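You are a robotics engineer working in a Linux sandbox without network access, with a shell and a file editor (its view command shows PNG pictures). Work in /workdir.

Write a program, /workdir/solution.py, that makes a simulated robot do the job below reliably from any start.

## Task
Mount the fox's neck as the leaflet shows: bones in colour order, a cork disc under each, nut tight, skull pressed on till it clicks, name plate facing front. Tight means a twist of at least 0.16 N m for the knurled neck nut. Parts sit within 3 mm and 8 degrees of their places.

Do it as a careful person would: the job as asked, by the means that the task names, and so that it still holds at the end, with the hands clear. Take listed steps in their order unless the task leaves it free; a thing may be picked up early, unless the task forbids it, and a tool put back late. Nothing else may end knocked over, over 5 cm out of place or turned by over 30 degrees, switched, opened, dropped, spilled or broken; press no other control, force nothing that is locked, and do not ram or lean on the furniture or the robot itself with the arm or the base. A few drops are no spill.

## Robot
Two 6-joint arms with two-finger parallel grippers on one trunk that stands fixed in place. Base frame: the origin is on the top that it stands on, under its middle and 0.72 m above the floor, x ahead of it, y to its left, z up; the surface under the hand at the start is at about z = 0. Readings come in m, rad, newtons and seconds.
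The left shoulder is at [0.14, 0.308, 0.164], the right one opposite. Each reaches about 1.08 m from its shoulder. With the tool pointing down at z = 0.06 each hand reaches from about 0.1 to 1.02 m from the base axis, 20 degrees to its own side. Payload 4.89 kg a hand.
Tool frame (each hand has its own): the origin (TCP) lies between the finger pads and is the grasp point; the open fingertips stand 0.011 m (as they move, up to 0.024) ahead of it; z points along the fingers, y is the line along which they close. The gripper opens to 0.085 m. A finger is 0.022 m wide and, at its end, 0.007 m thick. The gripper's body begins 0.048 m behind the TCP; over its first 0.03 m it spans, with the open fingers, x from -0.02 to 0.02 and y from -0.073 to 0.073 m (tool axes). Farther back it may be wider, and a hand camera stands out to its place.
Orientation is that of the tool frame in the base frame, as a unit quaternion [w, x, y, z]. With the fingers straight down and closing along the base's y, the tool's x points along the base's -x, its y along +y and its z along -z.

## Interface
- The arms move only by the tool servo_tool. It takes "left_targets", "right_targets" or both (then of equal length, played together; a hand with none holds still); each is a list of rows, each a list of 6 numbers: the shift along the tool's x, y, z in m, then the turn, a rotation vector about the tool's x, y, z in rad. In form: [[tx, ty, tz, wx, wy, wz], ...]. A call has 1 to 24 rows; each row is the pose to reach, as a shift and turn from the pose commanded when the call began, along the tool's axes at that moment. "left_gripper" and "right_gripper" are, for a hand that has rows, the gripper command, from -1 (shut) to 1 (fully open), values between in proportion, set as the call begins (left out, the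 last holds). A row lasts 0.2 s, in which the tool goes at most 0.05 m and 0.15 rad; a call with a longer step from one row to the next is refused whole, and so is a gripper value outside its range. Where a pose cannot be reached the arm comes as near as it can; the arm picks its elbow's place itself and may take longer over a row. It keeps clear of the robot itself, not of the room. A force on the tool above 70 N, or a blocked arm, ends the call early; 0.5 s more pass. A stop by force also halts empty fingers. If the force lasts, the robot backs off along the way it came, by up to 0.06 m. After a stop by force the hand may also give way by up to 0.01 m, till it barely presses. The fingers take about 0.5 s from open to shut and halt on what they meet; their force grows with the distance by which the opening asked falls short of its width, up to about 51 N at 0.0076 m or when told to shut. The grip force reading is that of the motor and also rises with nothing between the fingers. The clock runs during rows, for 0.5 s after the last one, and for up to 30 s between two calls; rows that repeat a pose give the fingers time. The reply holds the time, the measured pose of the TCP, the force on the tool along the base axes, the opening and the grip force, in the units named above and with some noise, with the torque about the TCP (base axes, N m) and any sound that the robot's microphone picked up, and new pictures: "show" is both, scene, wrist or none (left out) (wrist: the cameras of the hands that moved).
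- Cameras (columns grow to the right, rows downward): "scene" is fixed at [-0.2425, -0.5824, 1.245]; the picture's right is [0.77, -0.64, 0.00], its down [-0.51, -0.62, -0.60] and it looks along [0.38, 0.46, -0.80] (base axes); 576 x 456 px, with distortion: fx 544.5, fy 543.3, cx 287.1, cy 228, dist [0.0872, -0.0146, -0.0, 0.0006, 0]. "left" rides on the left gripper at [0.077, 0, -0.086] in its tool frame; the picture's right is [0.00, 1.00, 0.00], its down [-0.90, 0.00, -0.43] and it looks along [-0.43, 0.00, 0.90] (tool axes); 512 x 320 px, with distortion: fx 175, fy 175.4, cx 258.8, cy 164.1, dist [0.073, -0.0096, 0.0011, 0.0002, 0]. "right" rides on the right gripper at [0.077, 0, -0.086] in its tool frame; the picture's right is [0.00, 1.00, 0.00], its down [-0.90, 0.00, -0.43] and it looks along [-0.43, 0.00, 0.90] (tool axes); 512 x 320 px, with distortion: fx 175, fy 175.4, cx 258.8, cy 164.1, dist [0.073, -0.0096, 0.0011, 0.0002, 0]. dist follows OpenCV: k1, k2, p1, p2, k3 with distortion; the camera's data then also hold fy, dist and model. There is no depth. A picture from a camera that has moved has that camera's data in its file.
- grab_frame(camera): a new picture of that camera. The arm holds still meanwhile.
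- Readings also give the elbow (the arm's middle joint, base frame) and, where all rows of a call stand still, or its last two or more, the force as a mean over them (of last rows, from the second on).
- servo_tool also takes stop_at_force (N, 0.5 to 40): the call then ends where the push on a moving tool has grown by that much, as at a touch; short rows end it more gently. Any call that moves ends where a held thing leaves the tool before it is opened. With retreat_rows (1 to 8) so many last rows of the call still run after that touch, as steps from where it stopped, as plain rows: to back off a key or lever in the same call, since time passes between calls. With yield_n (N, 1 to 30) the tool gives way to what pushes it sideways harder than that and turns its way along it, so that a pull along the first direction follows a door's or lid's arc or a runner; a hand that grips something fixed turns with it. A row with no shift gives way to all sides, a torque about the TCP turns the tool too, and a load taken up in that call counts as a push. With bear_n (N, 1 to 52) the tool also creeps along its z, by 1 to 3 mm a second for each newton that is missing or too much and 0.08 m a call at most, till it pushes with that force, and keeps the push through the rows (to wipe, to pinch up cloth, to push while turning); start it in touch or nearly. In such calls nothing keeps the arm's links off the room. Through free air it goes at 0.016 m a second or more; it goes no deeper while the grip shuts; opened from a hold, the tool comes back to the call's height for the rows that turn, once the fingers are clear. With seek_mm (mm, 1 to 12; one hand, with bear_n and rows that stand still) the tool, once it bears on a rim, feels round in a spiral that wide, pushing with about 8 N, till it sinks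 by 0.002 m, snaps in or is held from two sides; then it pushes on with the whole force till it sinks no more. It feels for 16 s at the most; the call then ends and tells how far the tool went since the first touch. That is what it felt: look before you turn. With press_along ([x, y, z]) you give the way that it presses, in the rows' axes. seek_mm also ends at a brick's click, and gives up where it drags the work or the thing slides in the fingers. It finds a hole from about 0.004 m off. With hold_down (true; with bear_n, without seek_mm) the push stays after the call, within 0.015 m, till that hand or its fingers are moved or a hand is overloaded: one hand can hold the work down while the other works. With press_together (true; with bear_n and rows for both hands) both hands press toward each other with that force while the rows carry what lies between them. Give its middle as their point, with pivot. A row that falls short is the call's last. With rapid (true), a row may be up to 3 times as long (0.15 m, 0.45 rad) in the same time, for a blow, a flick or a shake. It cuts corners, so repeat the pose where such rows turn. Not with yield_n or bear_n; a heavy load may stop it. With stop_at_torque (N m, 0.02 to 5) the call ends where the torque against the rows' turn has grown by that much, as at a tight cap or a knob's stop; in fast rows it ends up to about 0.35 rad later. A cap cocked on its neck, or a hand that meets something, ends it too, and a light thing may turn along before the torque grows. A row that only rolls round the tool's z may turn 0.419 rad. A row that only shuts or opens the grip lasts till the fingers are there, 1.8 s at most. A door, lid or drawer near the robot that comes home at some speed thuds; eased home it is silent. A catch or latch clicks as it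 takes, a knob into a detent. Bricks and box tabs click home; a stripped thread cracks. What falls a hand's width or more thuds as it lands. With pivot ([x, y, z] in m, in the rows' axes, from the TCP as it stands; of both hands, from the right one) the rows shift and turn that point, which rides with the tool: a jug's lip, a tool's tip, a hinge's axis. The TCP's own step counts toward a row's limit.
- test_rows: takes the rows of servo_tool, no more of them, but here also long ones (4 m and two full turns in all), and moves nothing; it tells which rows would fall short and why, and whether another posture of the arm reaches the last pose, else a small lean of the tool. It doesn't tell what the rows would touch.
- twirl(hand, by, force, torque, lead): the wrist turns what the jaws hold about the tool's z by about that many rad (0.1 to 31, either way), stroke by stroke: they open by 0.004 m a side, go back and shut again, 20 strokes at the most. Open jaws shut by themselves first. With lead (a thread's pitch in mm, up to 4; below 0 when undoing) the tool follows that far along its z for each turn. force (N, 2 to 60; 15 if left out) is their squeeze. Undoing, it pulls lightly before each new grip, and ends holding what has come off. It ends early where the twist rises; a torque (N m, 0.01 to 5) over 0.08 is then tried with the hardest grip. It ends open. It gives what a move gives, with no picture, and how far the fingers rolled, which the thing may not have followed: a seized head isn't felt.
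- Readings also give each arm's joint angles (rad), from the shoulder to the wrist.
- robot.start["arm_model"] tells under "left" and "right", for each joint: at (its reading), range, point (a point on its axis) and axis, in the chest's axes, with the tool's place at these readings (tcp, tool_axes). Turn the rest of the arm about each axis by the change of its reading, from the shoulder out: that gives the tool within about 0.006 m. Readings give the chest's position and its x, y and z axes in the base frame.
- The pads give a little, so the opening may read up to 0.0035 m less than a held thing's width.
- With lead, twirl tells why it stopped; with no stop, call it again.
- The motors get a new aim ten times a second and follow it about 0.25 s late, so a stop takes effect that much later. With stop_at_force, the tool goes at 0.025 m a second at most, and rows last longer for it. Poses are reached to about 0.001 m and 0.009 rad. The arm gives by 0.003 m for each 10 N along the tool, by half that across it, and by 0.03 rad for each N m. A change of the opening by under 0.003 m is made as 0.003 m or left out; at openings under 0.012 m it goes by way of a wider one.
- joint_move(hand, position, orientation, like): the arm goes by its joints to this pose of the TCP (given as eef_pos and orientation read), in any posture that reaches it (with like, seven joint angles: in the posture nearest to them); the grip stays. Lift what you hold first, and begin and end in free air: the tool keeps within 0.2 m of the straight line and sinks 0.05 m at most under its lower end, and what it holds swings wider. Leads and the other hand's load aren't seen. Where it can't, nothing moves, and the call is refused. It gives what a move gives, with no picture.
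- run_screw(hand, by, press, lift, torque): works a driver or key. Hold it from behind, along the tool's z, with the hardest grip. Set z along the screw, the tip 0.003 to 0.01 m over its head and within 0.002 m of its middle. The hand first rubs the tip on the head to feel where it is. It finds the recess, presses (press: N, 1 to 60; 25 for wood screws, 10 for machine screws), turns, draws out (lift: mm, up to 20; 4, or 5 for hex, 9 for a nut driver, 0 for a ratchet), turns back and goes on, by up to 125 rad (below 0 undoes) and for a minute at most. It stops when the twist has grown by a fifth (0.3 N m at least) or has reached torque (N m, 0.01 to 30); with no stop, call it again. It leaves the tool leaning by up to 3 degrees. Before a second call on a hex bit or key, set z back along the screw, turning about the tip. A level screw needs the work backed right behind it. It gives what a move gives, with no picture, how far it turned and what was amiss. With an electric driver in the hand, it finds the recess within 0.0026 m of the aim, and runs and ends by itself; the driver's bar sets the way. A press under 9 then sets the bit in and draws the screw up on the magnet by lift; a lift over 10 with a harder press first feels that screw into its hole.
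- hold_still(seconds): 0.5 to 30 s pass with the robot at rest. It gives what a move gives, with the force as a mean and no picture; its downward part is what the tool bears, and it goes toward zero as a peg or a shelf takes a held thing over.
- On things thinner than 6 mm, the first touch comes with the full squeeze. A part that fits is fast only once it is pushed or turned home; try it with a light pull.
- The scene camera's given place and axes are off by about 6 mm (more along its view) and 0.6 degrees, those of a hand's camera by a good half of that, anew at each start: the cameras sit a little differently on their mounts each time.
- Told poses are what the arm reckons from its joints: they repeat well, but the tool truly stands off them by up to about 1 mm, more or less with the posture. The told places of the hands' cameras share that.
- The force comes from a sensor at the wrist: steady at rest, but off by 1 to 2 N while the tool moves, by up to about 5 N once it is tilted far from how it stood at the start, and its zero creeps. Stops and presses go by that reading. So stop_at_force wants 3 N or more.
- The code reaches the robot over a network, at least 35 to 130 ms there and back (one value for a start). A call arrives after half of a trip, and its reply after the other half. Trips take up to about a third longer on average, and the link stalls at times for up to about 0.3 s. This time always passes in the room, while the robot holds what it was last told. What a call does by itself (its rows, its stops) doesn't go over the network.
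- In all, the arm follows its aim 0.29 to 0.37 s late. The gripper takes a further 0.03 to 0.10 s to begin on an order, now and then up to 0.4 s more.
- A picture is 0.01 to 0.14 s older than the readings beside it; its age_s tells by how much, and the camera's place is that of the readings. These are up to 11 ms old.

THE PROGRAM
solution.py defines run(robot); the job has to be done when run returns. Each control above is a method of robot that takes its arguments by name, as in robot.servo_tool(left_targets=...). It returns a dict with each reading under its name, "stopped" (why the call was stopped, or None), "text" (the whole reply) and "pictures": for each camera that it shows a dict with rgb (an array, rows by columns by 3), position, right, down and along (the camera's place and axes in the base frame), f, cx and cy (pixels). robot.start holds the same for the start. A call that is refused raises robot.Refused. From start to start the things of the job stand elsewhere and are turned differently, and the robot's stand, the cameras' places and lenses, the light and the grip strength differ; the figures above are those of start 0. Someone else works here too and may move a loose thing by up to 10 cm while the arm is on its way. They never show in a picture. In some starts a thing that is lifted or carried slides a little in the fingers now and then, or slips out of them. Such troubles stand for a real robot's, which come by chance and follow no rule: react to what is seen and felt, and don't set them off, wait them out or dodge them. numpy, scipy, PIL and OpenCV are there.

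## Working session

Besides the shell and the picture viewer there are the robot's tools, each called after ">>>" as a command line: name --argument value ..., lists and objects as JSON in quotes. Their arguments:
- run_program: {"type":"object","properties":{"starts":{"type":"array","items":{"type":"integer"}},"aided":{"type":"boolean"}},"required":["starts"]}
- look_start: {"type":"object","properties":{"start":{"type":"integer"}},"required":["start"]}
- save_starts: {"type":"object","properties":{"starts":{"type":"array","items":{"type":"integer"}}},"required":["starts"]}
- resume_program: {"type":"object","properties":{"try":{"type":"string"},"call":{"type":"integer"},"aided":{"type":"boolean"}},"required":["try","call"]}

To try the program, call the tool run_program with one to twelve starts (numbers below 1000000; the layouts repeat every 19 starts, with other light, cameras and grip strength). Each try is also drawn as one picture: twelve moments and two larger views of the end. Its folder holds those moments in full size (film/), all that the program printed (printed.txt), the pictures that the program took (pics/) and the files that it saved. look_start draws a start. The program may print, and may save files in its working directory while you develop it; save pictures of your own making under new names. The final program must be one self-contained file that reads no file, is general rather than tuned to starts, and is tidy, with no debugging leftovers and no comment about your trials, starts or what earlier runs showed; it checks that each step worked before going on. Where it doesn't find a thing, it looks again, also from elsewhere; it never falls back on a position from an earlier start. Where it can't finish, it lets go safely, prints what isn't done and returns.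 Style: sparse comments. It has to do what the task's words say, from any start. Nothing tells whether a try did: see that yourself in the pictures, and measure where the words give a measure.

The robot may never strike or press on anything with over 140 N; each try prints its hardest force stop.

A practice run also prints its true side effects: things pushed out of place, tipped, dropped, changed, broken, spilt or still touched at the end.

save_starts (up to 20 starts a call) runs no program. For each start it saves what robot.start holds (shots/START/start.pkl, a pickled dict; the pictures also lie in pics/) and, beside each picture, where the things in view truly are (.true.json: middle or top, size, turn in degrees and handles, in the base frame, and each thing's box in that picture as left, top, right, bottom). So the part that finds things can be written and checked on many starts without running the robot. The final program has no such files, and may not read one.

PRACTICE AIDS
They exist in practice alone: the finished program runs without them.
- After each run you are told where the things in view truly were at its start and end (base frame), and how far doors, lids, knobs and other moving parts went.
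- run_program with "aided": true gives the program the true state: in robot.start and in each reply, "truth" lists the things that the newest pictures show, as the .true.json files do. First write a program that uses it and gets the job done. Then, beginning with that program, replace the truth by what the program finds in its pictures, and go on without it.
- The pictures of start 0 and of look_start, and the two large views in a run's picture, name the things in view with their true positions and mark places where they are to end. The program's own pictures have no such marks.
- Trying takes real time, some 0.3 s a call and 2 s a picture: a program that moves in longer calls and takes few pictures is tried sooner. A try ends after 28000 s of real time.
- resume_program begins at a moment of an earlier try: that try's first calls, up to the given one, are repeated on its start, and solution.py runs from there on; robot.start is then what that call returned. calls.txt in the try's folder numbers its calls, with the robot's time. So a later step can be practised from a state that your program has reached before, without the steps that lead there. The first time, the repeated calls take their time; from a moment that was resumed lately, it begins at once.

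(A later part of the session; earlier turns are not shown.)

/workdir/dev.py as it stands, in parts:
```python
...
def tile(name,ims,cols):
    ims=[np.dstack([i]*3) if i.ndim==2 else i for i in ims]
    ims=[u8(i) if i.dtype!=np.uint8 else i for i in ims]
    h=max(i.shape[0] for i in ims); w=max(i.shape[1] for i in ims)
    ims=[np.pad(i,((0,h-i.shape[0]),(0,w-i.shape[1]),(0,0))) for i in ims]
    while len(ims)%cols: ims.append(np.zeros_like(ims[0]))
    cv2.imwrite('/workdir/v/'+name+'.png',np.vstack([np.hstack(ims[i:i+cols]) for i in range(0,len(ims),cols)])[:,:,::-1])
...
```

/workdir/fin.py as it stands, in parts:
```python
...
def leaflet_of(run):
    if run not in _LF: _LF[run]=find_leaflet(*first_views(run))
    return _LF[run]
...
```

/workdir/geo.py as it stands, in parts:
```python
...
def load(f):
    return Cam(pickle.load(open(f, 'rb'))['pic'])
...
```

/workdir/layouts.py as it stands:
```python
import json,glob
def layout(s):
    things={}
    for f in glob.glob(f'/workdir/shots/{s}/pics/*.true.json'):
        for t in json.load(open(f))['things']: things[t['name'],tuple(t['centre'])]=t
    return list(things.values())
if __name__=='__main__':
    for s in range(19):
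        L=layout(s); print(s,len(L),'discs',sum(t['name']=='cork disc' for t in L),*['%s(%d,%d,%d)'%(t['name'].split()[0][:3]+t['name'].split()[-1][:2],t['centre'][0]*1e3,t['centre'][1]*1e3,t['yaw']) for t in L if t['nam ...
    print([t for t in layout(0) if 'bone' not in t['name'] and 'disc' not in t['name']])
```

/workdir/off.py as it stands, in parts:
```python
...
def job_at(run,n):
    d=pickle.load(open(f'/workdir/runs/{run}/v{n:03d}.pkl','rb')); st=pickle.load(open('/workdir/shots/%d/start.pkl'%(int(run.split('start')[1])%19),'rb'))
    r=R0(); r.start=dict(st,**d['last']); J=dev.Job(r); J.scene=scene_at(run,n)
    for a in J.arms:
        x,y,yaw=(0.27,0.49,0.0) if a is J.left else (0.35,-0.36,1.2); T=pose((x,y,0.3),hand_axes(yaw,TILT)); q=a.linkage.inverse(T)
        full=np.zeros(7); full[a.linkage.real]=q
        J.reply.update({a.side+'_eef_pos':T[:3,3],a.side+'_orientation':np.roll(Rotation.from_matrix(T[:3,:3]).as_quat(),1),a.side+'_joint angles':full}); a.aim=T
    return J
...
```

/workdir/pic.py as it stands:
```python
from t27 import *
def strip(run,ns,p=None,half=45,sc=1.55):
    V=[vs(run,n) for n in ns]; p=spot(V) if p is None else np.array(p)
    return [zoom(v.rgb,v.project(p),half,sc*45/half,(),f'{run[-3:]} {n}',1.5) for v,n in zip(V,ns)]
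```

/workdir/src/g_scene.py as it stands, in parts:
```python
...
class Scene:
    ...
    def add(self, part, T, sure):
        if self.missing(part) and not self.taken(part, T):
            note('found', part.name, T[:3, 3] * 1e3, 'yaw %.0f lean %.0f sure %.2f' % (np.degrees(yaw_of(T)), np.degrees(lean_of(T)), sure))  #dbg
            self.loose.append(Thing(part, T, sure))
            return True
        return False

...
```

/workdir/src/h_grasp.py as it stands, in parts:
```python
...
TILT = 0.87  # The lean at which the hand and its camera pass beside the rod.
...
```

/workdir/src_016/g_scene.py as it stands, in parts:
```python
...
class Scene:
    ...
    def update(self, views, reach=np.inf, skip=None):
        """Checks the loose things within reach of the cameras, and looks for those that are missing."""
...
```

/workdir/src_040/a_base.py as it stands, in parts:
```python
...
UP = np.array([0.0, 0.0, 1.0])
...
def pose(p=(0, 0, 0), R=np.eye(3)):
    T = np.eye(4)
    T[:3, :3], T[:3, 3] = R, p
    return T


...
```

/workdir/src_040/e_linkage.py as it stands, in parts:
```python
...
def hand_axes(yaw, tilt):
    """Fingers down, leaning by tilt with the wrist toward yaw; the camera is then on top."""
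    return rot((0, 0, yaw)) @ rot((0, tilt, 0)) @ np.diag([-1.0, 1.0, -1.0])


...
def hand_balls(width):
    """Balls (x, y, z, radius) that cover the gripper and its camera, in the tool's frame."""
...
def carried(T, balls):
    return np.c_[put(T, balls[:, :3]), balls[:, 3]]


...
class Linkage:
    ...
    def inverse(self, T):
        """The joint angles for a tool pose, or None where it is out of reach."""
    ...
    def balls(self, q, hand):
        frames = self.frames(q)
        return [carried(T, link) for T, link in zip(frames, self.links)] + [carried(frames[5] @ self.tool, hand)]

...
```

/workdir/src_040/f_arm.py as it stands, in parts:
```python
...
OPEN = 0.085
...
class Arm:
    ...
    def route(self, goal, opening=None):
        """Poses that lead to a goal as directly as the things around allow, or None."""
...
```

```bash
cd /workdir; cat off.py | head -60; echo ------; cat fin.py | head -70; echo -----; grep -n "163 N" runs/041_start144/log.txt | head -1 | cut -c1-900; sed -n 1,3p runs/041_start144/calls.txt | cut -c1-300; ls runs/041_start144/film
```

```text
from pic import *
class R0: pass
def job_at(run,n):
    d=pickle.load(open(f'/workdir/runs/{run}/v{n:03d}.pkl','rb')); st=pickle.load(open('/workdir/shots/%d/start.pkl'%(int(run.split('start')[1])%19),'rb'))
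    r=R0(); r.start=dict(st,**d['last']); J=dev.Job(r); J.scene=scene_at(run,n)
    for a in J.arms:
        x,y,yaw=(0.27,0.49,0.0) if a is J.left else (0.35,-0.36,1.2); T=pose((x,y,0.3),hand_axes(yaw,TILT)); q=a.linkage.inverse(T)
        full=np.zeros(7); full[a.linkage.real]=q
        J.reply.update({a.side+'_eef_pos':T[:3,3],a.side+'_orientation':np.roll(Rotation.from_matrix(T[:3,:3]).as_quat(),1),a.side+'_joint angles':full}); a.aim=T
    return J
def found(run,ns,part):
    J=job_at(run,ns[-1]); V=[vs(run,n) for n in ns]; s=J.scene; s.misses=[]; s.loose=[t for t in s.loose if t.part is not part]
    s.identify(V,Thing(part,flat(*spot(V)),0)); return J,s.of_kind(part)[0],V
dev.note=lambda *a:None
------
from dev3 import *
import dev,json,glob,os
dev.note=lambda *a:None
_st=pickle.load(open('/workdir/shots/0/start.pkl','rb'))
_T=pose(_st['left_eef_pos'],Rotation.from_quat(np.roll(_st['left_orientation'],-1)).as_matrix())
NOM=inv(_T)@View(_st['pictures']['left'],_T,.085).told
def raw(run,n,width=0.0853):
    f=sorted(glob.glob(f'/workdir/runs/{run}/pics/{n:03d}_*.png'))[0]; d=json.load(open(f[:-4]+'.json')); d['rgb']=cv2.imread(f)[:,:,::-1]
    u,_,w=np.linalg.svd(np.array([d['right'],d['down'],d['along']],float).T)
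    v=View(d,pose(d['position'],u@w)@inv(NOM),width); v.side=f[:-4].split('_')[-1]; v.n=n; return v
def numbers(run): return sorted({int(os.path.basename(f).split('_')[0]) for f in glob.glob(f'/workdir/runs/{run}/pics/*.png')}-{0})
def setup(run):
    c=f'/workdir/v/cal_{run}.pkl'
    if not os.path.exists(c):
        V=[raw(run,n) for n in numbers(run)[:10]]; s=Scene(); s.board=find_board(V[:4]); A={}
        for h in ('right','left'):
            far=[v for v in V[:4] if v.side==h]; A[h]=[rough_mount(far),board_colour(far,s.board)]
            for v in far: v.correct(nudged(np.eye(4),A[h][0]),A[h][1])
        s.plinth=slot_in_front(V[:4],locate(V[:4],PLINTH,grid(s.board,BOARD_HALF,BOARD_TOP+PLINTH_HEIGHT),3)[0][1])
        for h in ('right','left'):
            W=[v.correct(nudged(np.eye(4),A[h][0]),A[h][1],s) for v in V if v.side==h]
            A[h][0],s.plinth,sh=calibrate(W[:2],W[2:],A[h][0],s.plinth,0)
        pickle.dump((s.board,s.plinth,A),open(c,'wb'))
    s=Scene(); s.board,s.plinth,s.A=pickle.load(open(c,'rb')); return s
def fv(run,n,s):
    v=raw(run,n); return v.correct(nudged(np.eye(4),s.A[v.side][0]),s.A[v.side][1],s)
def spot(V):
    A=sum(np.eye(3)-np.outer(v.tool[:3,2],v.tool[:3,2]) for v in V)+1e-4*np.diag([0,0,1]); b=sum((np.eye(3)-np.outer(v.tool[:3,2],v.tool[:3,2]))@v.tool[:3,3] for v in V); return np.linalg.solve(A,b)
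_scene_at,_setup,_LF=scene_at,setup,{}
def first_views(run):
    if os.path.exists(f'/workdir/runs/{run}/v004.pkl'):
        V=[rv(run,n) for n in (1,2,3,4)]
        for v in V: v.side=v.d['hand']
    else: V=[raw(run,n) for n in numbers(run)[:4]]
    b=find_board(V)
    for h in ('right','left'):
        far=[v for v in V if v.side==h]; m,c=rough_mount(far),board_colour(far,b)
        for v in far: v.correct(nudged(np.eye(4),m),c)
    return V,b
def leaflet_of(run):
    if run not in _LF: _LF[run]=find_leaflet(*first_views(run))
    return _LF[run]
def scene_at(run,n):
    s=_scene_at(run,n); s.leaflet=leaflet_of(run); return s
def setup(run):
    s=_setup(run); s.leaflet=leaflet_of(run); return s
-----
305: 548.7 r 13 T [ 682.2 -104.1   26.9] e [ -3.3   2.3 -37.7] F [-1.1  0.2 -0.2] w 84.9 hardest press of base, trunk or arm so far: 68 N stops so far: 5, the hardest at 163 N stopped in row 9 (right hand): the force on the tool passed its limit at 163 N (the readings are from after the stop); the commanded pose is now the measured one
1 1.1 s servo_tool
2 2.2 s servo_tool
3 4.3 s servo_tool
00_0s.png
01_53s.png
02_78s.png
03_101s.png
04_133s.png
05_181s.png
06_225s.png
07_283s.png
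08_355s.png
09_443s.png
10_556s.png
11_683s.png
```

```bash
cd /workdir; sed -n 225,308p runs/041_start144/log.txt | sed 's/hardest press of base, trunk or arm so far.*//' | cut -c1-200
```

```text
   view v054
 385.4 r 13 T [ 462.9 -106.4   94.2] e [-0.2 -0.4 -0.2] F [-0.7  0.3  0.4] w 85.3 
   view v055
identify nut [(0.35, 90), (0.0, 90), (-0.07, 90), (-0.02, 90), (-0.06, 90), (-0.06, 90), (-0.07, 90), (-0.08, 90), (-0.08, 98), (-0.1, 97), (-0.06, 98), (-0.08, 99), (-0.09, 95), (-0.09, 98), (-0.06, 
found nut [383.2 -54.1   9. ] yaw 0 lean 0 sure 0.00
 394.3 r 16 T [436.9 -77.   89.1] e [ 0.4  0.2 -0.1] F [-0.4  0.   0.9] w 85.3 
 398.0 r 15 T [409.7 -48.7  90.8] e [ 0.2  0.3 -0. ] F [ 0.7 -0.7  1.2] w 85.3 
 400.7 r 10 T [395.4 -33.5  94. ] e [ 0.3  0.2 -0.4] F [ 0.7 -0.3  0.8] w 85.3 
   view v056
 404.2 r 13 T [382.8 -54.8  97.9] e [-0.4 -0.7 -0.1] F [ 0.5 -0.3 -0.1] w 85.3 
   view v057
 407.6 r 13 T [359.6 -54.3  94.1] e [ 0.1 -0.2 -0.3] F [ 0.7  0.1 -0.2] w 85.3 
   view v058
 411.1 r 13 T [371.4 -74.2  94.1] e [-0.   0.4 -0.3] F [-0.2  0.5 -0.1] w 85.3 
   view v059
 414.6 r 13 T [395.  -74.5  94.1] e [-0.1  0.  -0.3] F [-0.7  0.4  0.4] w 85.3 
   view v060
identify nut [(0.5, 180), (0.92, 0), (0.67, 35), (0.41, 90)]
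found nut [382.5 -53.6   9. ] yaw 0 lean 0 sure 0.92
 420.5 r 17 T [384.  -57.3  93.4] e [-0.   0.2 -0.4] F [ 0.1 -0.8  0.1] w 85.3 
 422.2 r 5 T [382.  -53.6  95.7] e [-0.5  0.   0.3] F [0.3 0.  0.6] w 85.3 
   view v061
take nut [382.8 -54.    9. ] [0. 0. 0.] yaw 0.00 tilt 0.00
 423.6 r 3 T [382.9 -53.9  70.4] e [ 0.1  0.1 -0. ] F [0.4 0.1 0.5] w 36.3 
 425.7 r 7 T [382.5 -53.9  43.6] e [-0.3  0.   0.2] F [ 0.7 -0.2  0. ] w 36.3 4 
 427.4 r 5 T [383.1 -53.5  35.8] e [0.3 0.4 0.4] F [0.3 0.2 0.8] w 36.3 4 
 428.9 r 3 T [383.  -53.5  35.9] e [0.2 0.4 0.5] F [0.6 0.3 1.8] w 24.8 
 431.2 r 8 P [382.6 -53.9  68.7] e [-0.   0.   0.2] F [ 0.5  0.  -0.5] w 24.8 
 434.2 r 11 P [299.1  78.5 277.4] e [-0.9 -1.2  0.4] F [ 0.9  0.  -0.4] w 24.8 
   view v062
plinth 0.89 0.5
in hand nut [0.2 0.1 0. ] [-0.  0.  0.] 0.66
RESULT nut 4 345
 438.6 r 17 P [634.8 -39.4 135.9] e [-0.1 -0.1 -0.1] F [-0.9  1.5 -1.4] w 24.8 
 440.3 r 5 P [652.6 -60.1  11.7] e [ 0.2  0.3 -0.1] F [-0.8  1.  -0.6] w 24.8 
DROP nut [652.6 -60.1  11.7]
 441.7 r 3 T [650.4 -79.6  41.7] e [ 0.3  0.3 -0.3] F [-0.4  0.8 -1. ] w 38.1 
 442.8 r 2 T [649.7 -79.9  72.5] e [-0.4 -0.   0.5] F [-0.9  0.7 -1. ] w 38.1 
 447.0 r 17 T [381.8  -9.2  93.7] e [-0.1  0.4 -0.7] F [ 0.9 -0.9  1.1] w 84.9 
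   view v063
 450.5 r 13 T [370.  -29.9  97.5] e [ 0.   0.1 -0.5] F [0.3 0.1 0.5] w 84.9 
   view v064
 454.0 r 13 T [346.7 -30.1  94.6] e [ 0.3 -0.1  0.2] F [ 1.   0.2 -0.8] w 84.9 
   view v065
 457.5 r 13 T [358.3 -50.4  94.7] e [0.1 0.1 0.3] F [ 0.   0.4 -0.1] w 84.9 
   view v066
 461.0 r 13 T [382.1 -50.4  94.3] e [ 0.2  0.  -0.1] F [-0.6 -0.4  0.7] w 84.9 
   view v067
identify nut []
 466.6 r 16 T [ 349.2 -360.1  299.9] e [-0.8 -0.1 -0.1] F [ 1.2 -1.5  0.4] w 84.9 
 469.8 l 12 T [436.5 249.5 284.7] e [-0.7 -0.5 -0.7] F [0.3 0.3 0.1] w 85.3 
   view v068
 472.2 l 8 T [436.6  80.  334.1] e [-0.6  0.  -1.3] F [0.2 0.1 0. ] w 85.3 
   view v069
 476.3 l 16 T [270.6 490.4 300. ] e [0.6 0.4 0. ] F [ 0.7  1.1 -0.2] w 85.3 
 480.0 r 15 T [ 437.1 -250.   285.5] e [-0.1  0.   0.1] F [-0.4 -0.7  0.7] w 84.9 
   view v070
 482.5 r 8 T [437.1 -79.9 335.4] e [-0.1  0.1  0. ] F [-0.2 -0.4  0.8] w 84.9 
   view v071
leads [(0.8, array([662.6, -59.3,  13. ])), (0.27, array([481. ,  78.4,  13. ])), (0.22, array([479.8, 413.9,  22. ])), (0.2, array([495.2, 113.9,  13. ])), (0.17, array([242.4, 125.4,  46. ]))]
 499.8 r 17 T [634.3 -82.1  89. ] e [-0.3  0.2  0.1] F [-0.7  0.5 -0.8] w 84.9 
 501.7 r 6 T [ 624.4 -106.1   64.1] e [-0.   0.7 -0.5] F [-0.4  0.7 -1.9] w 84.9 
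   view v072
 504.1 r 13 T [ 683.3 -105.4   27.9] e [ -2.4   1.6 -36.7] F [-1.1  0.8 -0.4] w 84.9 
TROUBLE the right arm met something 
 508.5 r 17 T [ 459.9 -253.6  169.7] e [-0.3 -0.1  0.9] F [ 0.3 -1.2  0.4] w 84.9 
 511.6 r 12 T [ 350.1 -360.3  300.9] e [ 0.1 -0.3  0.9] F [ 1.3 -1.8  0. ] w 84.9 
 514.8 l 12 T [437.7 250.2 285.2] e [ 0.5  0.2 -0.2] F [-0.1  0.4  0.1] w 85.3 
   view v073
 517.2 l 8 T [436.7  80.2 335. ] e [-0.5  0.2 -0.4] F [0.  0.2 0.5] w 85.3 
   view v074
 521.3 l 16 T [270.5 489.8 300. ] e [ 0.5 -0.2  0. ] F [-0.2  1.2  0. ] w 85.3 
 525.0 r 15 T [ 436.7 -249.6  285.2] e [-0.5  0.4 -0.2] F [ 0.  -0.7  0.6] w 84.9 
   view v075
 527.5 r 8 T [436.6 -80.  335.6] e [-0.6  0.   0.2] F [-0.1 -0.8  0.8] w 84.9 
   view v076
leads [(0.7, array([661.2, -60. ,  13. ])), (0.26, array([480.8, 400.4,  13. ])), (0.26, array([242. ,  94.4,  46. ])), (0.22, array([477.7,  86.6,  22. ])), (0.21, array([480.2, 298.8,  13. ]))]
 544.4 r 17 T [633.9 -81.7  88.8] e [-0.5  0.1  0. ] F [-0.4  0.8 -1.2] w 84.9 
 546.3 r 6 T [ 623.7 -105.9   64.4] e [-0.5  0.2 -0.2] F [ 0.3  1.3 -2. ] w 84.9 
   view v077
 548.7 r 13 T [ 682.2 -104.1   26.9] e [ -3.3   2.3 -37.7] F [-1.1  0.2 -0.2] w 84.9 
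TROUBLE the right arm met something 
 552.9 r 17 T [ 460.3 -252.9  169.6] e [0.4 0.3 0.8] F [ 0.5 -1.1  0.4] w 84.9 
 556.2 r 12 T [ 349.  -358.9  300.9] e [-1.   1.1  0.9] F [ 1.2 -1.4  0.1] w 84.9 
```

```bash
cd /workdir; cat > q12.py <<'E'
from fin import *
ims=[cv2.resize(cv2.imread(f'runs/041_start144/film/{n}.png')[:,:,::-1],None,fx=1.1,fy=1.1) for n in ('05_181s','11_683s')]
tile('c',ims,2)
E
python q12.py | head
```

```text
(no output)
```

View /workdir/v/c.png

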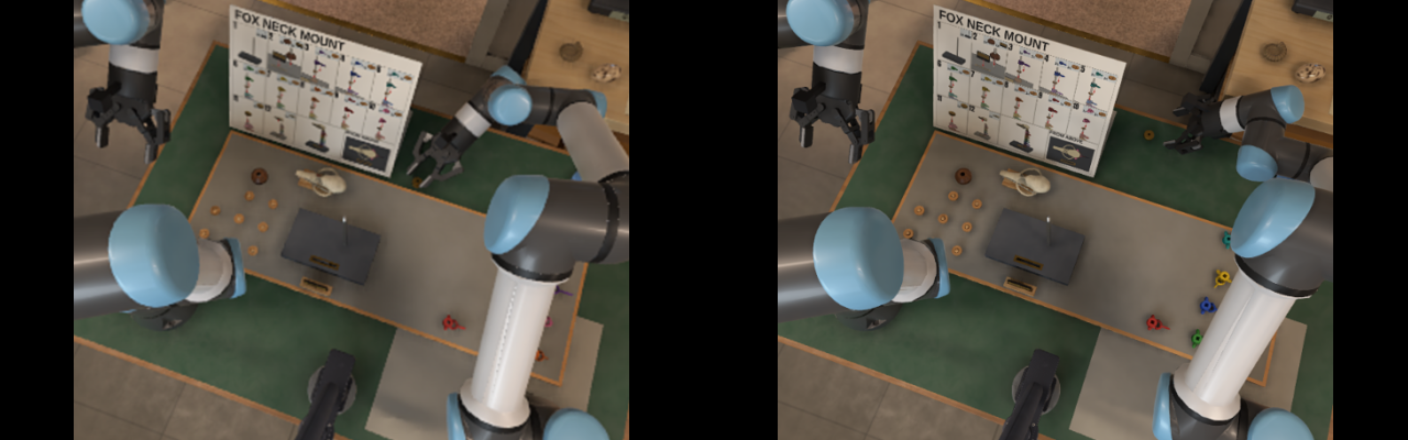

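```bash
cd /workdir; ls shots | head -50 | tr '\n' ' '; cat > q12.py <<'E'
from fin import *
ims=[]
for r in ['039_start%d'%k for k in range(55,67)]:
    f=sorted(glob.glob(f'runs/{r}/film/*.png'))[-1]; im=cv2.imread(f)[:,:,::-1].copy(); cv2.putText(im,r,(5,20),0,0.6,(255,255,0),2); ims.append(im)
rows=[np.hstack(ims[i:i+4]) for i in range(0,12,4)]
cv2.imwrite('v/c.png',cv2.resize(np.vstack(rows)[:,:,::-1],None,fx=.8,fy=.8,interpolation=cv2.INTER_AREA))
E
python q12.py | head
```

```text
0 1 10 11 12 13 14 15 16 17 18 2 3 4 5 6 7 8 9 
```

View /workdir/v/c.png

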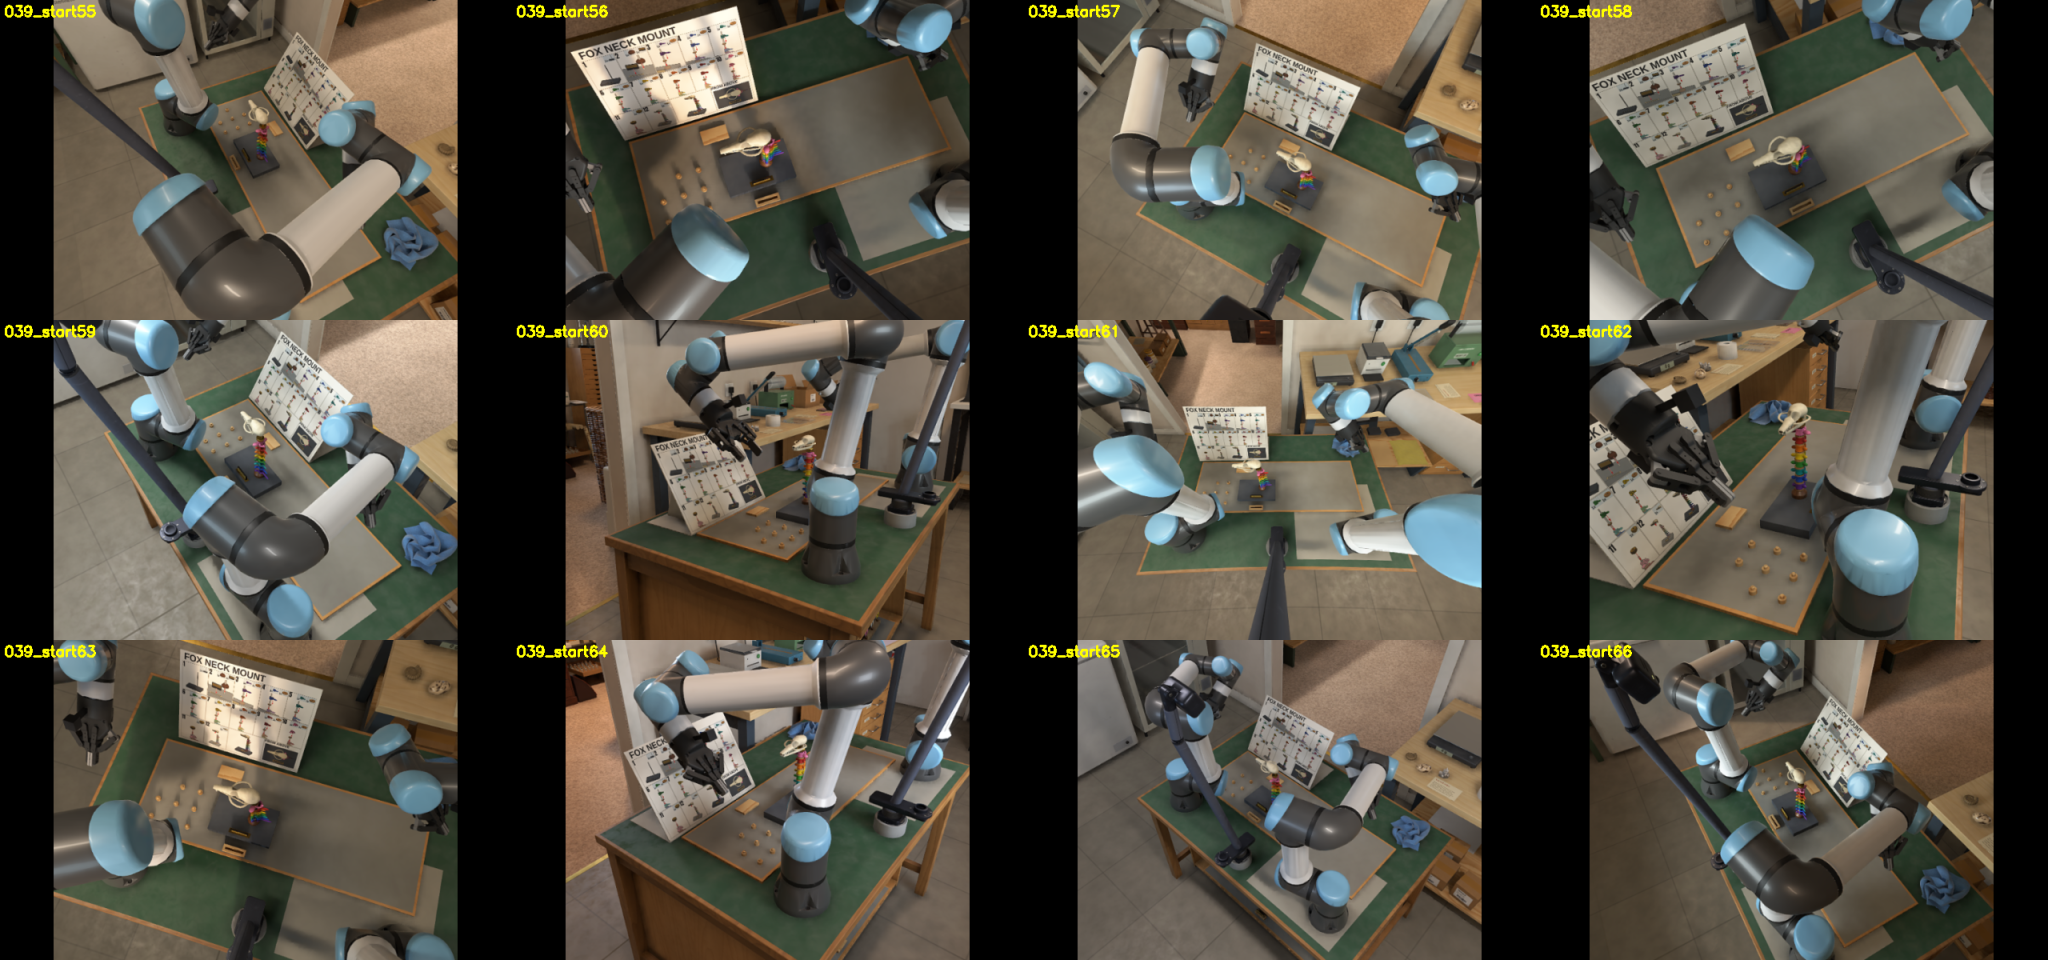

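```bash
cd /workdir; cat build.sh; head -20 dev.py dev2.py dev3.py pic.py | cut -c1-200
```

```text
#!/bin/bash
cd /workdir
if [ "$1" = final ]; then cat src/*.py | grep -v '#dbg' > solution.py; else cat src/*.py $1 > solution.py; fi
python3 -c "import ast;ast.parse(open('solution.py').read())" && wc -l solution.py
==> dev.py <==
import glob,pickle,os
def source(): return ''.join(open(f).read() for f in sorted(glob.glob('/workdir/src/*.py')))
exec(compile(source(),'src','exec'))
np.set_printoptions(precision=2,suppress=True,linewidth=200)
RUNS={s:f'/workdir/runs/012_start{s}' for s in (0,2,4,6,7,9,14)}; RUNS[8]='/workdir/runs/011_start8'
def load(s,name):
    f=(RUNS[s] if s in RUNS else s)+'/'+name+'.pkl'
    return pickle.load(open(f,'rb')) if os.path.exists(f) else None
def u8(im): return np.clip(im*255,0,255).astype(np.uint8)
def tile(name,ims,cols):
    ims=[np.dstack([i]*3) if i.ndim==2 else i for i in ims]
    ims=[u8(i) if i.dtype!=np.uint8 else i for i in ims]
    h=max(i.shape[0] for i in ims); w=max(i.shape[1] for i in ims)
    ims=[np.pad(i,((0,h-i.shape[0]),(0,w-i.shape[1]),(0,0))) for i in ims]
    while len(ims)%cols: ims.append(np.zeros_like(ims[0]))
    cv2.imwrite('/workdir/v/'+name+'.png',np.vstack([np.hstack(ims[i:i+cols]) for i in range(0,len(ims),cols)])[:,:,::-1])
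def zoom(img,centre,half,sc,pts=(),label='',gain=1):
    hx,hy=(half,half) if np.isscalar(half) else half
    M=np.array([[sc,0,(hx-centre[0])*sc],[0,sc,(hy-centre[1])*sc]],float)
    im=u8(cv2.warpAffine(img,M,(int(2*hx*sc),int(2*hy*sc)),flags=cv2.INTER_CUBIC)*gain)

==> dev2.py <==
from dev import *
from scipy.spatial.transform import Rotation as Rot
import time
CAL=pickle.load(open('refcal2.pkl','rb'))
def fixT(x): return pose(x[:3],rot(x[3:6]))
def toolof(d):
    h=d['hand']; q=d['last'][h+'_orientation']
    return pose(d['last'][h+'_eef_pos'],Rot.from_quat([q[1],q[2],q[3],q[0]]).as_matrix())
def raw(s,n,run=None):
    d=load(run or s,n)
    if d is None: return None
    v=View(d['pic'],toolof(d),d['last'][d['hand']+'_gripper_width']); v.truth=d['truth']; v.name=n; v.s=s; v.h=d['hand'][0]; return v
BC={}
def cv(s,n,run=None,cal=True):
    v=raw(s,n,run)
    if v is None: return None
    if (v.h,s) not in BC: BC[v.h,s]=board_colour([raw(s,k) for k in (['l_survey','l_survey2'] if v.h=='l' else ['r_survey'])],flat(.33,0,.009))
    return v.correct(fixT(CAL[v.h,s]) if cal else np.eye(4),BC[v.h,s])
B0=flat(.33,0,.009)
def meancol(v,part,T):

==> dev3.py <==
from dev import *
def rv(run,n):
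    d=pickle.load(open(f'/workdir/runs/{run}/v{n:03d}.pkl','rb')); h=d['hand']; l=d['last']
    T=pose(l[h+'_eef_pos'],Rotation.from_quat(np.roll(l[h+'_orientation'],-1)).as_matrix())
    v=View(d['pic'],T,l[h+'_gripper_width']).correct(nudged(np.eye(4),d['mount']),d['colour']); v.d=d; return v
def draw(v,part,T,half=60,sc=4,label='',gain=1.3,more=()):
    pts=[v.project(put(U,outline(v,U,p.solids)[0])) for p,U in [(part,T),*more]]
    return zoom(v.rgb,v.project(put(T,part.points.mean(0))),half,sc,pts,label,gain)
def state(run,n=0):
    d=pickle.load(open(f'/workdir/runs/{run}/state{n:02d}.pkl','rb')); s=Scene(); s.board,s.plinth=d['board'],d['plinth']; s.d=d
    P={p.name:p for p in STEPS}
    for k in ('loose','stands','mounted'): setattr(s,k,[Thing(P[a],T) for a,T in d[k]])
    return s
def rvs(run,n,s,tint=True):
    v=rv(run,n); a=s.d['arms'][v.d['hand']=='right']
    return v.correct(nudged(np.eye(4),a['mount']),a['board_colour'],s if tint else None)
def scene_at(run,n):
    d=pickle.load(open(f'/workdir/runs/{run}/v{n:03d}.pkl','rb'))['scene']; s=Scene(); s.board,s.plinth=d['board'],d['plinth']
    P={p.name:p for p in STEPS}
    for k in ('loose','stands','mounted','misses'): setattr(s,k,[Thing(P[a],T,u) for a,T,u in d[k]])

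==> pic.py <==
from t27 import *
def strip(run,ns,p=None,half=45,sc=1.55):
    V=[vs(run,n) for n in ns]; p=spot(V) if p is None else np.array(p)
    return [zoom(v.rgb,v.project(p),half,sc*45/half,(),f'{run[-3:]} {n}',1.5) for v,n in zip(V,ns)]
```

```bash
cd /workdir; cat > q13.py <<'E'
import fin
from off import *
run='041_start144'
J=job_at(run,77); J.scene.leaflet=fin.leaflet_of(run); arm=J.right
def place(arm,T):
    q=arm.linkage.inverse(T); full=np.zeros(7); full[arm.linkage.real]=q
    J.reply.update({arm.side+'_eef_pos':T[:3,3],arm.side+'_orientation':np.roll(Rotation.from_matrix(T[:3,:3]).as_quat(),1),arm.side+'_joint angles':full}); arm.aim=T
sp=np.array([.6612,-.06,.013])
A=pose(sp,hand_axes(-2.1,TILT))@pose(-UP*.08); B=pose(sp,hand_axes(-1.05,TILT))@pose(-UP*.08)
print(A[:3,3],B[:3,3]); place(arm,A); arm.opening=OPEN
r=arm.route(B,OPEN)
for T in r or []:
    b=carried(T,hand_balls(OPEN)); k=np.argmin(b[:,2]-b[:,3]); print(T[:3,3]*1e3,'lowest %.1f'%((b[k,2]-b[k,3])*1e3),b[k,:3]*1e3, np.degrees(arm.linkage.inverse(T)))
T=pose((.5274,-.0328,.0396),hand_axes(-.52,1.05)); L=arm.linkage.balls(arm.linkage.inverse(T),hand_balls(.036))
for l in L[2:5]: print(l*1e3)
E
python q13.py | head -50
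```

```text
[ 0.63 -0.11  0.06] [ 0.69 -0.11  0.06]
[ 630.33 -112.77   64.57] lowest 50.4 [ 670.53 -135.16   53.93] [  1.6   32.6  122.16 186.83  49.56 134.01]
[ 646.93 -112.45   51.9 ] lowest 37.1 [605.48 -92.88  40.56] [  1.54  33.81 117.52 177.28  49.4  125.66]
[ 660.93 -112.23   41.7 ] lowest 26.6 [617.6  -97.46  30.11] [  1.48  35.01 112.86 167.7   49.24 117.29]
[ 672.39 -112.11   34.16] lowest 19.2 [ 627.64 -102.34   22.67] [  1.41  36.22 108.18 158.1   49.09 108.89]
[ 681.41 -112.07   29.41] lowest 14.8 [ 635.76 -107.41   18.27] [  1.35  37.44 103.5  148.46  48.93 100.47]
[ 688.09 -112.1    27.58] lowest 13.4 [ 642.09 -112.55   16.91] [  1.29  38.66  98.8  138.8   48.78  92.02]
[ 692.56 -112.2    28.77] lowest 14.2 [ 738.26 -107.92   17.65] [  1.23  39.88  94.08 129.11  48.62  83.56]
[ 694.98 -112.35   33.04] lowest 18.1 [ 739.81 -102.95   21.56] [  1.16  41.1   89.36 119.4   48.46  75.07]
[ 695.5  -112.55   40.43] lowest 25.3 [738.95 -98.13  28.84] [  1.1   42.33  84.62 109.66  48.3   66.56]
[ 694.32 -112.78   50.95] lowest 36.1 [735.93 -93.54  39.61] [ 1.04 43.56 79.87 99.9  48.14 58.03]
[ 691.61 -113.03   64.57] lowest 50.4 [731.03 -89.3   53.94] [ 0.97 44.79 75.11 90.12 47.99 49.47]
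[ 691.62 -113.04   64.59] lowest 50.5 [731.04 -89.31  53.95] [ 0.97 44.79 75.11 90.12 47.99 49.48]
[[ 359.27 -345.68  456.68   45.  ]
 [ 399.04 -336.77  429.47   45.  ]
 [ 438.81 -327.86  402.25   45.  ]
 [ 478.58 -318.95  375.04   45.  ]
 [ 518.35 -310.05  347.83   45.  ]
 [ 558.13 -301.14  320.62   45.  ]
 [ 597.9  -292.23  293.41   45.  ]
 [ 637.67 -283.32  266.19   45.  ]
 [ 677.44 -274.41  238.98   45.  ]
 [ 359.27 -345.68  456.68   70.  ]]
[[ 677.44 -274.41  238.98   56.  ]
 [ 663.57 -212.46  238.99   56.  ]
 [ 649.7  -150.51  239.     56.  ]]
[[ 679.64 -143.82  199.49   56.  ]
 [ 709.58 -137.13  159.99   56.  ]]
```

```bash
cd /workdir; python - <<'E' | head -30
import json,glob
seen=set()
for s in range(19):
    for f in glob.glob(f'shots/{s}/pics/*.true.json')+glob.glob(f'shots/{s}/*.true.json'):
        d=json.load(open(f)); L=d if isinstance(d,list) else d.get('things',d)
        for t in L:
            n=t.get('name')
            if 'duster' in n and s not in seen: seen.add(s); print(s,{k:v for k,v in t.items() if k!='box'})
E
grep -n "def block" -A6 src/*.py; grep -n "BOARD_HALF =" src/*.py; cat sub.py; cat mock.py | head -60
```

```text
src/b_parts.py:18:def block(x, y, z0, z1, centre=(0, 0)):
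src/b_parts.py-19-    return np.r_[oblong(x, y, z0, centre), oblong(x, y, z1, centre)]
src/b_parts.py-20-
src/b_parts.py-21-
src/b_parts.py-22-def egg(centre, radii, turn=0.0):
src/b_parts.py-23-    ball = drum(*[(np.cos(a), np.sin(a)) for a in np.radians(range(-90, 91, 30))])[::2]
src/b_parts.py-24-    return (ball * radii) @ rot((0, 0, turn)).T + centre
src/b_parts.py:183:BOARD_HALF = np.array([0.16, 0.45])
def sub(p,a,b):
    p='/workdir/src/'+p if not p.startswith('/') else p
    s=open(p).read(); assert s.count(a)==1,(p,a,s.count(a)); open(p,'w').write(s.replace(a,b))
"""Kinematic dry run of the job (no vision, no contacts)."""
import dev,sys,pickle,time,types
from dev import *
from layouts import layout
DEF={'purple':(367,-401),'blue':(291,-308),'teal':(443,-305),'green':(215,-303),'yellow':(367,-302),'orange':(215,-389),'red':(215,-206),'pink':(291,-386)}
def world(s):
    L={t['name']:t for t in layout(s)}; out=[]
    def at(part,name,c,yaw,z):
        t=L.get(name); 
        if t: c=np.array(t['centre'][:2])*1e3; yaw=t['yaw']
        mid=(part.points.min(0)+part.points.max(0))/2*[1,0,0]
        return Thing(part,flat(c[0]*MM,c[1]*MM,z,np.radians(yaw))@pose(-mid))
    for b in BONES: n=b.name.split()[0]; out.append(at(b,n+' neck bone',DEF[n],-90,.009))
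    out.append(at(COLLAR,'wooden collar',(400,350),0,.009)); out.append(at(NUT,'',(440,0),0,.009))
    out.append(at(SKULL,'',(430,187),-90,.012)); out.append(at(PLATE,'',(192,110),90,.014))
    for x,y in [(220,275),(220,335),(220,395),(280,275),(280,335),(280,395),(340,275),(340,335)]: out.append(at(DISC,'',(x,y),0,.018))
    return out
class Robot:
    def __init__(s,n):
        s.start=pickle.load(open(f'shots/{n}/start.pkl','rb')); s.state={k:v for k,v in s.start.items() if k!='pictures'}; s.state.update(text='',stopped=None,right_wrist_torque=[0,0,0],left_grip_force=50); s.calls=0
    def servo_tool(s,**o):
        arm=next(a for a in s.job.arms if a.side+'_targets' in o); rows=np.array(o[arm.side+'_targets']); prev=np.eye(4); s.calls+=1
        assert len(rows)<=24
        for r in rows:
            T=pose(r[:3],rot(r[3:])); d,t=gap(prev,T); prev=T
            assert d<=.05 and t<=.15,(d,t)
            s.state['time_s']+=max(.2,d/.025 if 'stop_at_force' in o else 0)
            q=arm.linkage.inverse(arm.aim@T)
            if q is None: print('   UNREACHABLE',arm.side,(arm.aim@T)[:3,3]); continue
            old=np.array(s.state[arm.side+'_joint angles'])[arm.linkage.real]
            if np.abs(q-old).max()>.45: print('   JUMP',arm.side,q-old)
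            full=np.zeros(7); full[arm.linkage.real]=q; s.state[arm.side+'_joint angles']=full
        T=arm.aim@T; s.state['time_s']+=.6
        s.state[arm.side+'_eef_pos']=T[:3,3]; s.state[arm.side+'_orientation']=np.roll(Rotation.from_matrix(T[:3,:3]).as_quat(),1)
        w=arm.opening
        if getattr(s,'near',None) is not None and w<s.near and arm.grasp and abs(arm.grasp.width-s.near)<1e-6: w=s.near-.001
        s.state[arm.side+'_gripper_width']=w
        return dict(s.state)
    def twirl(s,**o): return dict(s.state,stopped='the twist rose',text='stopped: twist')
class Dry(Job):
    def find_furniture(self,views):
        if self.scene.plinth is None:
            self.scene.board=flat(.33,0,.009); self.scene.plinth=flat(.29,.11,.033); self.scene.loose=world(self.n)
            self.scene.stands=[Thing(t.part,t.T) for t in self.scene.loose if t.part in STANDS]
            if self.edit: self.edit(self.scene)
        return True
    def take(self,thing,arm,grasp):
        self.robot.near=grasp.width; return Job.take(self,thing,arm,grasp)
    def touch(self,arm,surface,opening):
        self.robot.near=None; self.floor=surface[2,3]+fingertip(opening); r=Job.touch(self,arm,surface,opening); self.floor=None; return r
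    def push(self,arm,force):
        self.clicked=force>30
    def tighten(self,arm):
        self.robot.near=NUT.width; Job.tighten(self,arm)
feel0=Arm.feel
def feel(arm,shift,force,step=.005):
    J=arm.cell; s=J.scene; room=9
    if arm.part:
        P=arm.part_pose; seat=s.plinth@s.seat(arm.part)
        room=P[2,3]-seat[2,3]-(.006 if arm.part is NUT else 0) if norm((P-seat)[:2,3])<.005 else put(P,arm.part.points)[:,2].min()-.009
```

```bash
cd /workdir; cat src/k_job.py
```

```text
# The job.

TIGHT = 0.18
FIRM = 60
# The skull's top and the underside of its jaw, from its seat, before it has clicked home.
CROWN = np.array([0.003, 0, 0.047])
JAW = np.array([0.09, 0, 0.0045])


class Job(Handler):
    def over_rod(self, yaw):
        return flat(*ROD_FOOT[:2], ROD_LENGTH, yaw)

    def check_plinth(self, arm, views):
        """Calls for a new survey, once for each step, if the plinth does not show where it stood."""
        T, score = slide(views, PLINTH, arm.plinth, (6, 4, 3, 2))
        note('plinth %.2f %.1f' % (score, gap(T, arm.plinth)[0] * 1e3))  #dbg
        if score < 0.1 + 60 * gap(T, arm.plinth)[0] and self.doubted_at != len(self.scene.mounted):
            self.doubted_at = len(self.scene.mounted)
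            raise Missed('the plinth is not where it stood')

    def present(self, arm, target):
        """Carries the held part to a pose, and measures there how it lies in the fingers."""
        arm.travel(target @ inv(arm.in_hand))
        part, views = arm.part, [arm.look()]
        if part is not SKULL:
            self.check_plinth(arm, views)
        spread = [0.003, 0.0007, 0.002, 0.02, 0.05, 0.04 * bool(part.period)]
        if part is NUT:
            spread = [0.002, 0.0007, 0, 0, 0, 0]
        T, score = refine(views, part, arm.part_pose, spread, (6, 4, 2.5, 1.5, 1.5))
        D = inv(arm.part_pose) @ T  #dbg
        note('in hand', part.name, (put(D, part.grip) - part.grip) * 1e3, np.degrees(rotvec(D[:3, :3])), '%.2f' % score)  #dbg
        if score < 0.3 and part not in (PLATE, DISC):
            raise Trouble(f'the {part.name} has shifted in the fingers')
        if score >= 0.3 and not (part is PLATE and gap(T, arm.part_pose)[0] < 0.002):
            arm.in_hand = inv(arm.pose) @ T

    def find_hole(self, arm, target, spacing):
        """Lowers the held part until the rod's tip is in its hole; returns the force in free air."""
        for offset in np.r_[ring(0, 0.004, 1), ring(spacing, 0.004, 6), ring(2 * spacing, 0.004, 12)]:
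            over = moved(target, offset)
            arm.move(moved(arm.aim, UP * max(over[2, 3] - arm.part_pose[2, 3], 0)), over @ inv(arm.in_hand), step=0.01)
            arm.settle(over)
            unloaded = arm.force
            if not arm.feel(-UP * 0.012, 3.5, 0.0012) or arm.part_pose[2, 3] < target[2, 3] - 0.004:
                return unloaded
        raise Missed(f'the {arm.part.name} did not go onto the rod')

    def slide_down(self, arm, height, unloaded, bears):
        """Guides the held part down the rod to a height, giving way to the rod's side push.

        Where it bears on something at that height, it has to be felt to do so.
        """
        stalls, end = 0, height - 0.007 * bears
        while arm.part_pose[2, 3] > end + 0.0012:
            on_taper = arm.part_pose[2, 3] > arm.plinth[2, 3] + SQUARE_LENGTH - 0.006
            way = min(arm.part_pose[2, 3] - height - 0.006, 0.03 if on_taper else 0.06)
            step = 0.002 if on_taper else 0.005
            if way < 0.004:
                way, step = arm.part_pose[2, 3] - end, 0.0015
            if arm.feel(-UP * way, 4 + 1.5 * stalls, step):
                if arm.part_pose[2, 3] < height + 0.004:
                    return
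                stalls += 1
                if stalls > 8:
                    raise Trouble(f'the {arm.part.name} sticks on the rod')
            push = (arm.force - unloaded) * [1, 1, 0]
            if norm(push) > 1.2:
                arm.follow([moved(arm.aim, push / norm(push) * min(0.0002 * norm(push), 0.001))])
        if bears:
            raise Missed(f'nothing was felt under the {arm.part.name}')

    def insert(self, arm, mouth, least, most):
        """Lowers the held part into a close fit, where it has to sink by between two depths."""
        over = moved(mouth, UP * 0.005)
        arm.move(moved(over, UP * 0.015) @ inv(arm.in_hand), over @ inv(arm.in_hand), step=0.01)
        arm.settle(over)
        for radius, force in ((0, 4), (0, 10), (0.002, 4), (0.004, 4), (0, 10)):
            if radius:
                arm.seek(8, radius)
            if not arm.feel(UP * (mouth[2, 3] - most - arm.part_pose[2, 3]), force, 0.0015):
                break
            if arm.part_pose[2, 3] < mouth[2, 3] - least:
                return
        raise Missed(f'the {arm.part.name} did not go into its place')

    def thread(self, arm, part):
        """Slips the collar, a disc or a bone over the rod."""
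        self.pick(part)
        tip = arm.plinth @ self.over_rod(self.rod_yaw(arm) - np.pi)
        height = (arm.plinth @ self.scene.seat(part))[2, 3]
        if arm.grasp.T[2, 2] < -0.95:
            # The rod fits only this far between fingers that point straight down.
            height = max(height + 0.002, tip[2, 3] - 0.06)
        elif part is DISC:
            height += 0.0045
        self.present(arm, moved(tip, UP * 0.03))
        self.slide_down(arm, height, self.find_hole(arm, tip, 0.0015), part is not DISC)

    def set_plate(self, arm):
        seat, plate = self.scene.seat(PLATE), self.whereabouts(PLATE)
        if not plate.upright:
            self.lay_ready(plate)
        self.make_way(arm)
        views = []
        for shift in (0, -0.05):
            arm.travel(arm.plinth @ moved(seat, (shift, 0, 0.06)) @ mounting_grasp(PLATE, 0, 0).T, OPEN)
            views.append(arm.look())
        plinth, share = sight_slot(views, arm.plinth)
        note('slot', put(plinth, SLOT_FLOOR) * 1e3, np.degrees(yaw_of(plinth)), '%.2f' % share)  #dbg
        if share < 0.4:
            raise Missed('the slot was not seen')
        self.pick(PLATE)
        self.present(arm, plinth @ moved(seat, (-0.03, 0, 0.031)))
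        self.insert(arm, plinth @ moved(seat, -UP * SLOT_FLOOR[2]), 0.0065, 0.017)

    def set_nut(self, arm):
        self.pick(NUT)
        tip = arm.plinth @ self.over_rod(np.pi)
        self.present(arm, moved(tip, UP * 0.03))
        self.insert(arm, tip, 0.008, 0.026)

    def touch(self, arm, surface, opening):
        """Feels for a surface with the fingertips; returns how far above its expected pose it is."""
        tool = surface @ pose(UP * fingertip(opening), hand_axes(np.pi, 0))
        arm.travel(moved(tool, UP * 0.035), opening)
        if not arm.feel(-UP * 0.025, 4):
            arm.feel(-UP * 0.02, 4, 0.0015)
        note('touch %.1f' % ((arm.pose[2, 3] - tool[2, 3]) * 1e3))  #dbg
        return arm.pose[2, 3] - tool[2, 3]

    def bears_twist(self, arm):
        """Whether the nut between the fingers resists a slow turn with the twist that is asked for."""
        unloaded = arm.twist
        arm.grip(NUT.width - 0.01)
        for _ in range(25):
            note('twist %.3f' % (arm.twist - unloaded))  #dbg
            if arm.twist - unloaded > TIGHT or not arm.has_part():
                break
            arm.follow([arm.aim @ flat(0, 0, 0, 0.002)])
        tight = arm.twist - unloaded > TIGHT
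        arm.grip(arm.grasp.opening)
        return tight

    def tighten(self, arm):
        """Runs the nut down until it is tight, and feels that it is down."""
        seat = arm.plinth @ self.scene.mounted[-1].T @ flat(0, 0, 0, -np.pi / 2)
        arm.grasp = mounting_grasp(NUT, 0, 0, 0.006)
        working = seat @ arm.grasp.T

        def reach_down():
            arm.travel(moved(working, UP * 0.04), arm.grasp.opening)
            if arm.feel(-UP * 0.04, 4):
                raise Trouble('the fingers did not get round the nut')

        reach_down()
        for _ in range(6):
            stopped = arm.twirl(2, TIGHT + 0.04)
            arm.grip(arm.grasp.opening)
            if stopped and self.bears_twist(arm):
                break
            arm.move(working)
        else:
            raise Trouble('the nut is not tight')
        arm.release()
        if self.touch(arm, moved(seat, UP * NUT.height), 0.013) > 0.003:
            reach_down()
            arm.twirl(-1.5, 1.0)
            arm.release()
            raise Trouble('the nut jammed before it was down')
        arm.withdraw()

    def push(self, arm, force):
        """Pushes down until the skull clicks, the force is reached or the fingers slide; then eases off."""
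        touching, unloaded = arm.pose, arm.force[2]
        while not self.clicked and arm.force[2] - unloaded < force and gap(arm.pose, touching)[0] < 0.004:
            if arm.follow([moved(arm.aim, -UP * 0.002)]):
                break
        arm.follow([arm.pose])

    def prop_snout(self, arm):
        """Puts the shut fingers under the skull's jaw; returns the way back, or None if there is no way."""
        for yaw in (-2.0, -2.1, -1.9):
            shelf = arm.plinth @ self.scene.seat(SKULL) @ pose(JAW, hand_axes(yaw, 1.47)) @ pose((-0.011, 0, -0.008))
            below = moved(shelf, -UP * 0.011)
            beside = below @ pose((0, 0, -0.037))
            if arm.try_travel(beside, 0):
                arm.move(below, shelf, step=0.008)
                return below, beside
        return None

    def press_skull(self, arm, helper):
        """Sets the skull on the rod and presses it until it clicks."""
        self.pick(SKULL)
        self.clicked = False
        tip, seat = arm.plinth @ self.over_rod(np.pi / 2), arm.plinth @ self.scene.seat(SKULL)
        self.present(arm, moved(tip, UP * 0.035))
        self.slide_down(arm, seat[2, 3] + 0.002, self.find_hole(arm, tip, 0.001), True)
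        note('seated skull', (arm.part_pose - seat)[:3, 3] * 1e3)  #dbg
        self.snap(arm, helper, seat)  #dbg
    def snap(self, arm, helper, seat):  #dbg
        arm.grip(0)
        self.push(arm, 0.35 * arm.reading('grip_force'))
        skull, arm.part = Thing(SKULL, seat, 0), None
        self.scene.loose.append(skull)
        # A harder push may slide the pads, and the loose skull nods forward unless its snout is propped.
        way_back = not self.clicked and self.prop_snout(helper)
        if way_back:
            arm.release()
            helper.look()  #dbg
            if abs(self.touch(arm, seat @ pose(CROWN), 0)) < 0.007:
                self.push(arm, FIRM)
            helper.look()  #dbg
            arm.withdraw()
            helper.move(*way_back, step=0.01)
        else:
            self.push(arm, FIRM)
            arm.release()
        if not self.clicked:
            raise Trouble('the skull did not click')
        self.scene.loose.remove(skull)
        self.scene.mount(SKULL)

    def confirm(self, views):
        """Makes sure that the part mounted last sits in its place; if not, it counts as loose again."""
        last = self.scene.mounted[-1]
        seat = Thing(last.part, self.scene.plinth @ last.T)

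        def sits(thing):
            return thing and np.less(gap(thing.T, seat.T), (0.01, 0.1)).all()

        if views and sits(self.scene.sight_last(views)):
            return
        views = self.look_round(seat.middle, 3)
        seen = self.scene.sight_last(views)
        if sits(seen):
            return
        self.scene.mounted.pop()
        if seen:
            self.scene.loose.append(seen)
            raise Trouble(f'the {last.part.name} sits askew')
        self.scene.identify(views, seat)
        raise Missed(f'the {last.part.name} is not in its place')

    def mount(self, number):
        part, views = STEPS[number], []
        arm = self.arm_for(part)
        if part is SKULL:
            return self.press_skull(arm, self.right)
        if len(self.scene.mounted) == number:
            if part is PLATE:
                self.set_plate(arm)
            elif part is NUT:
                self.set_nut(arm)
            else:
                self.thread(arm, part)
            note('seated', part.name, (arm.part_pose - arm.plinth @ self.scene.seat(part))[:3, 3] * 1e3)  #dbg
            self.scene.mount(part)
            arm.release()
            if part is not PLATE:
                views = [arm.look()]
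        self.confirm(views)
        if part is NUT:
            self.make_way(arm)
            self.tighten(arm)

    def attempt(self, name, action, *arguments):
        """Runs an action; returns the trouble that it met, if any."""
        try:
            action(*arguments)
        except Exception as trouble:
            print(f'{name}: {trouble}')
            note('TROUBLE', trouble, '' if isinstance(trouble, Trouble) else traceback.format_exc())  #dbg
            return trouble
        return None

    def persist(self, number):
        """Mounts one part, in several tries if need be; returns whether it is done."""
        name, measured = STEPS[number].name, number > 0
        for _ in range(9):
            note('STEP', number, name); keep_state(self, number)  #dbg
            if not any(arm.part for arm in self.arms):
                measured = measured or not self.attempt('survey', self.prepare)
                if measured:
                    trouble = self.attempt(name, self.mount, number)
                    if not trouble:
                        return True
                    measured = not isinstance(trouble, Missed)
            self.attempt('freeing the hands', self.recover)
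        return False

    def run(self):
        for number in range(len(STEPS)):
            if not self.persist(number):
                print('Not done:', ', '.join(part.name for part in STEPS[number:]))
                break
        else:
            print('Done.')
        for arm in self.arms:
            if arm.part:
                self.attempt('letting go', self.set_down, arm, arm.part_pose[2, 3] - BOARD_TOP)
            self.attempt('parking', self.park, arm)


def run(robot):
    Job(robot).run()
```

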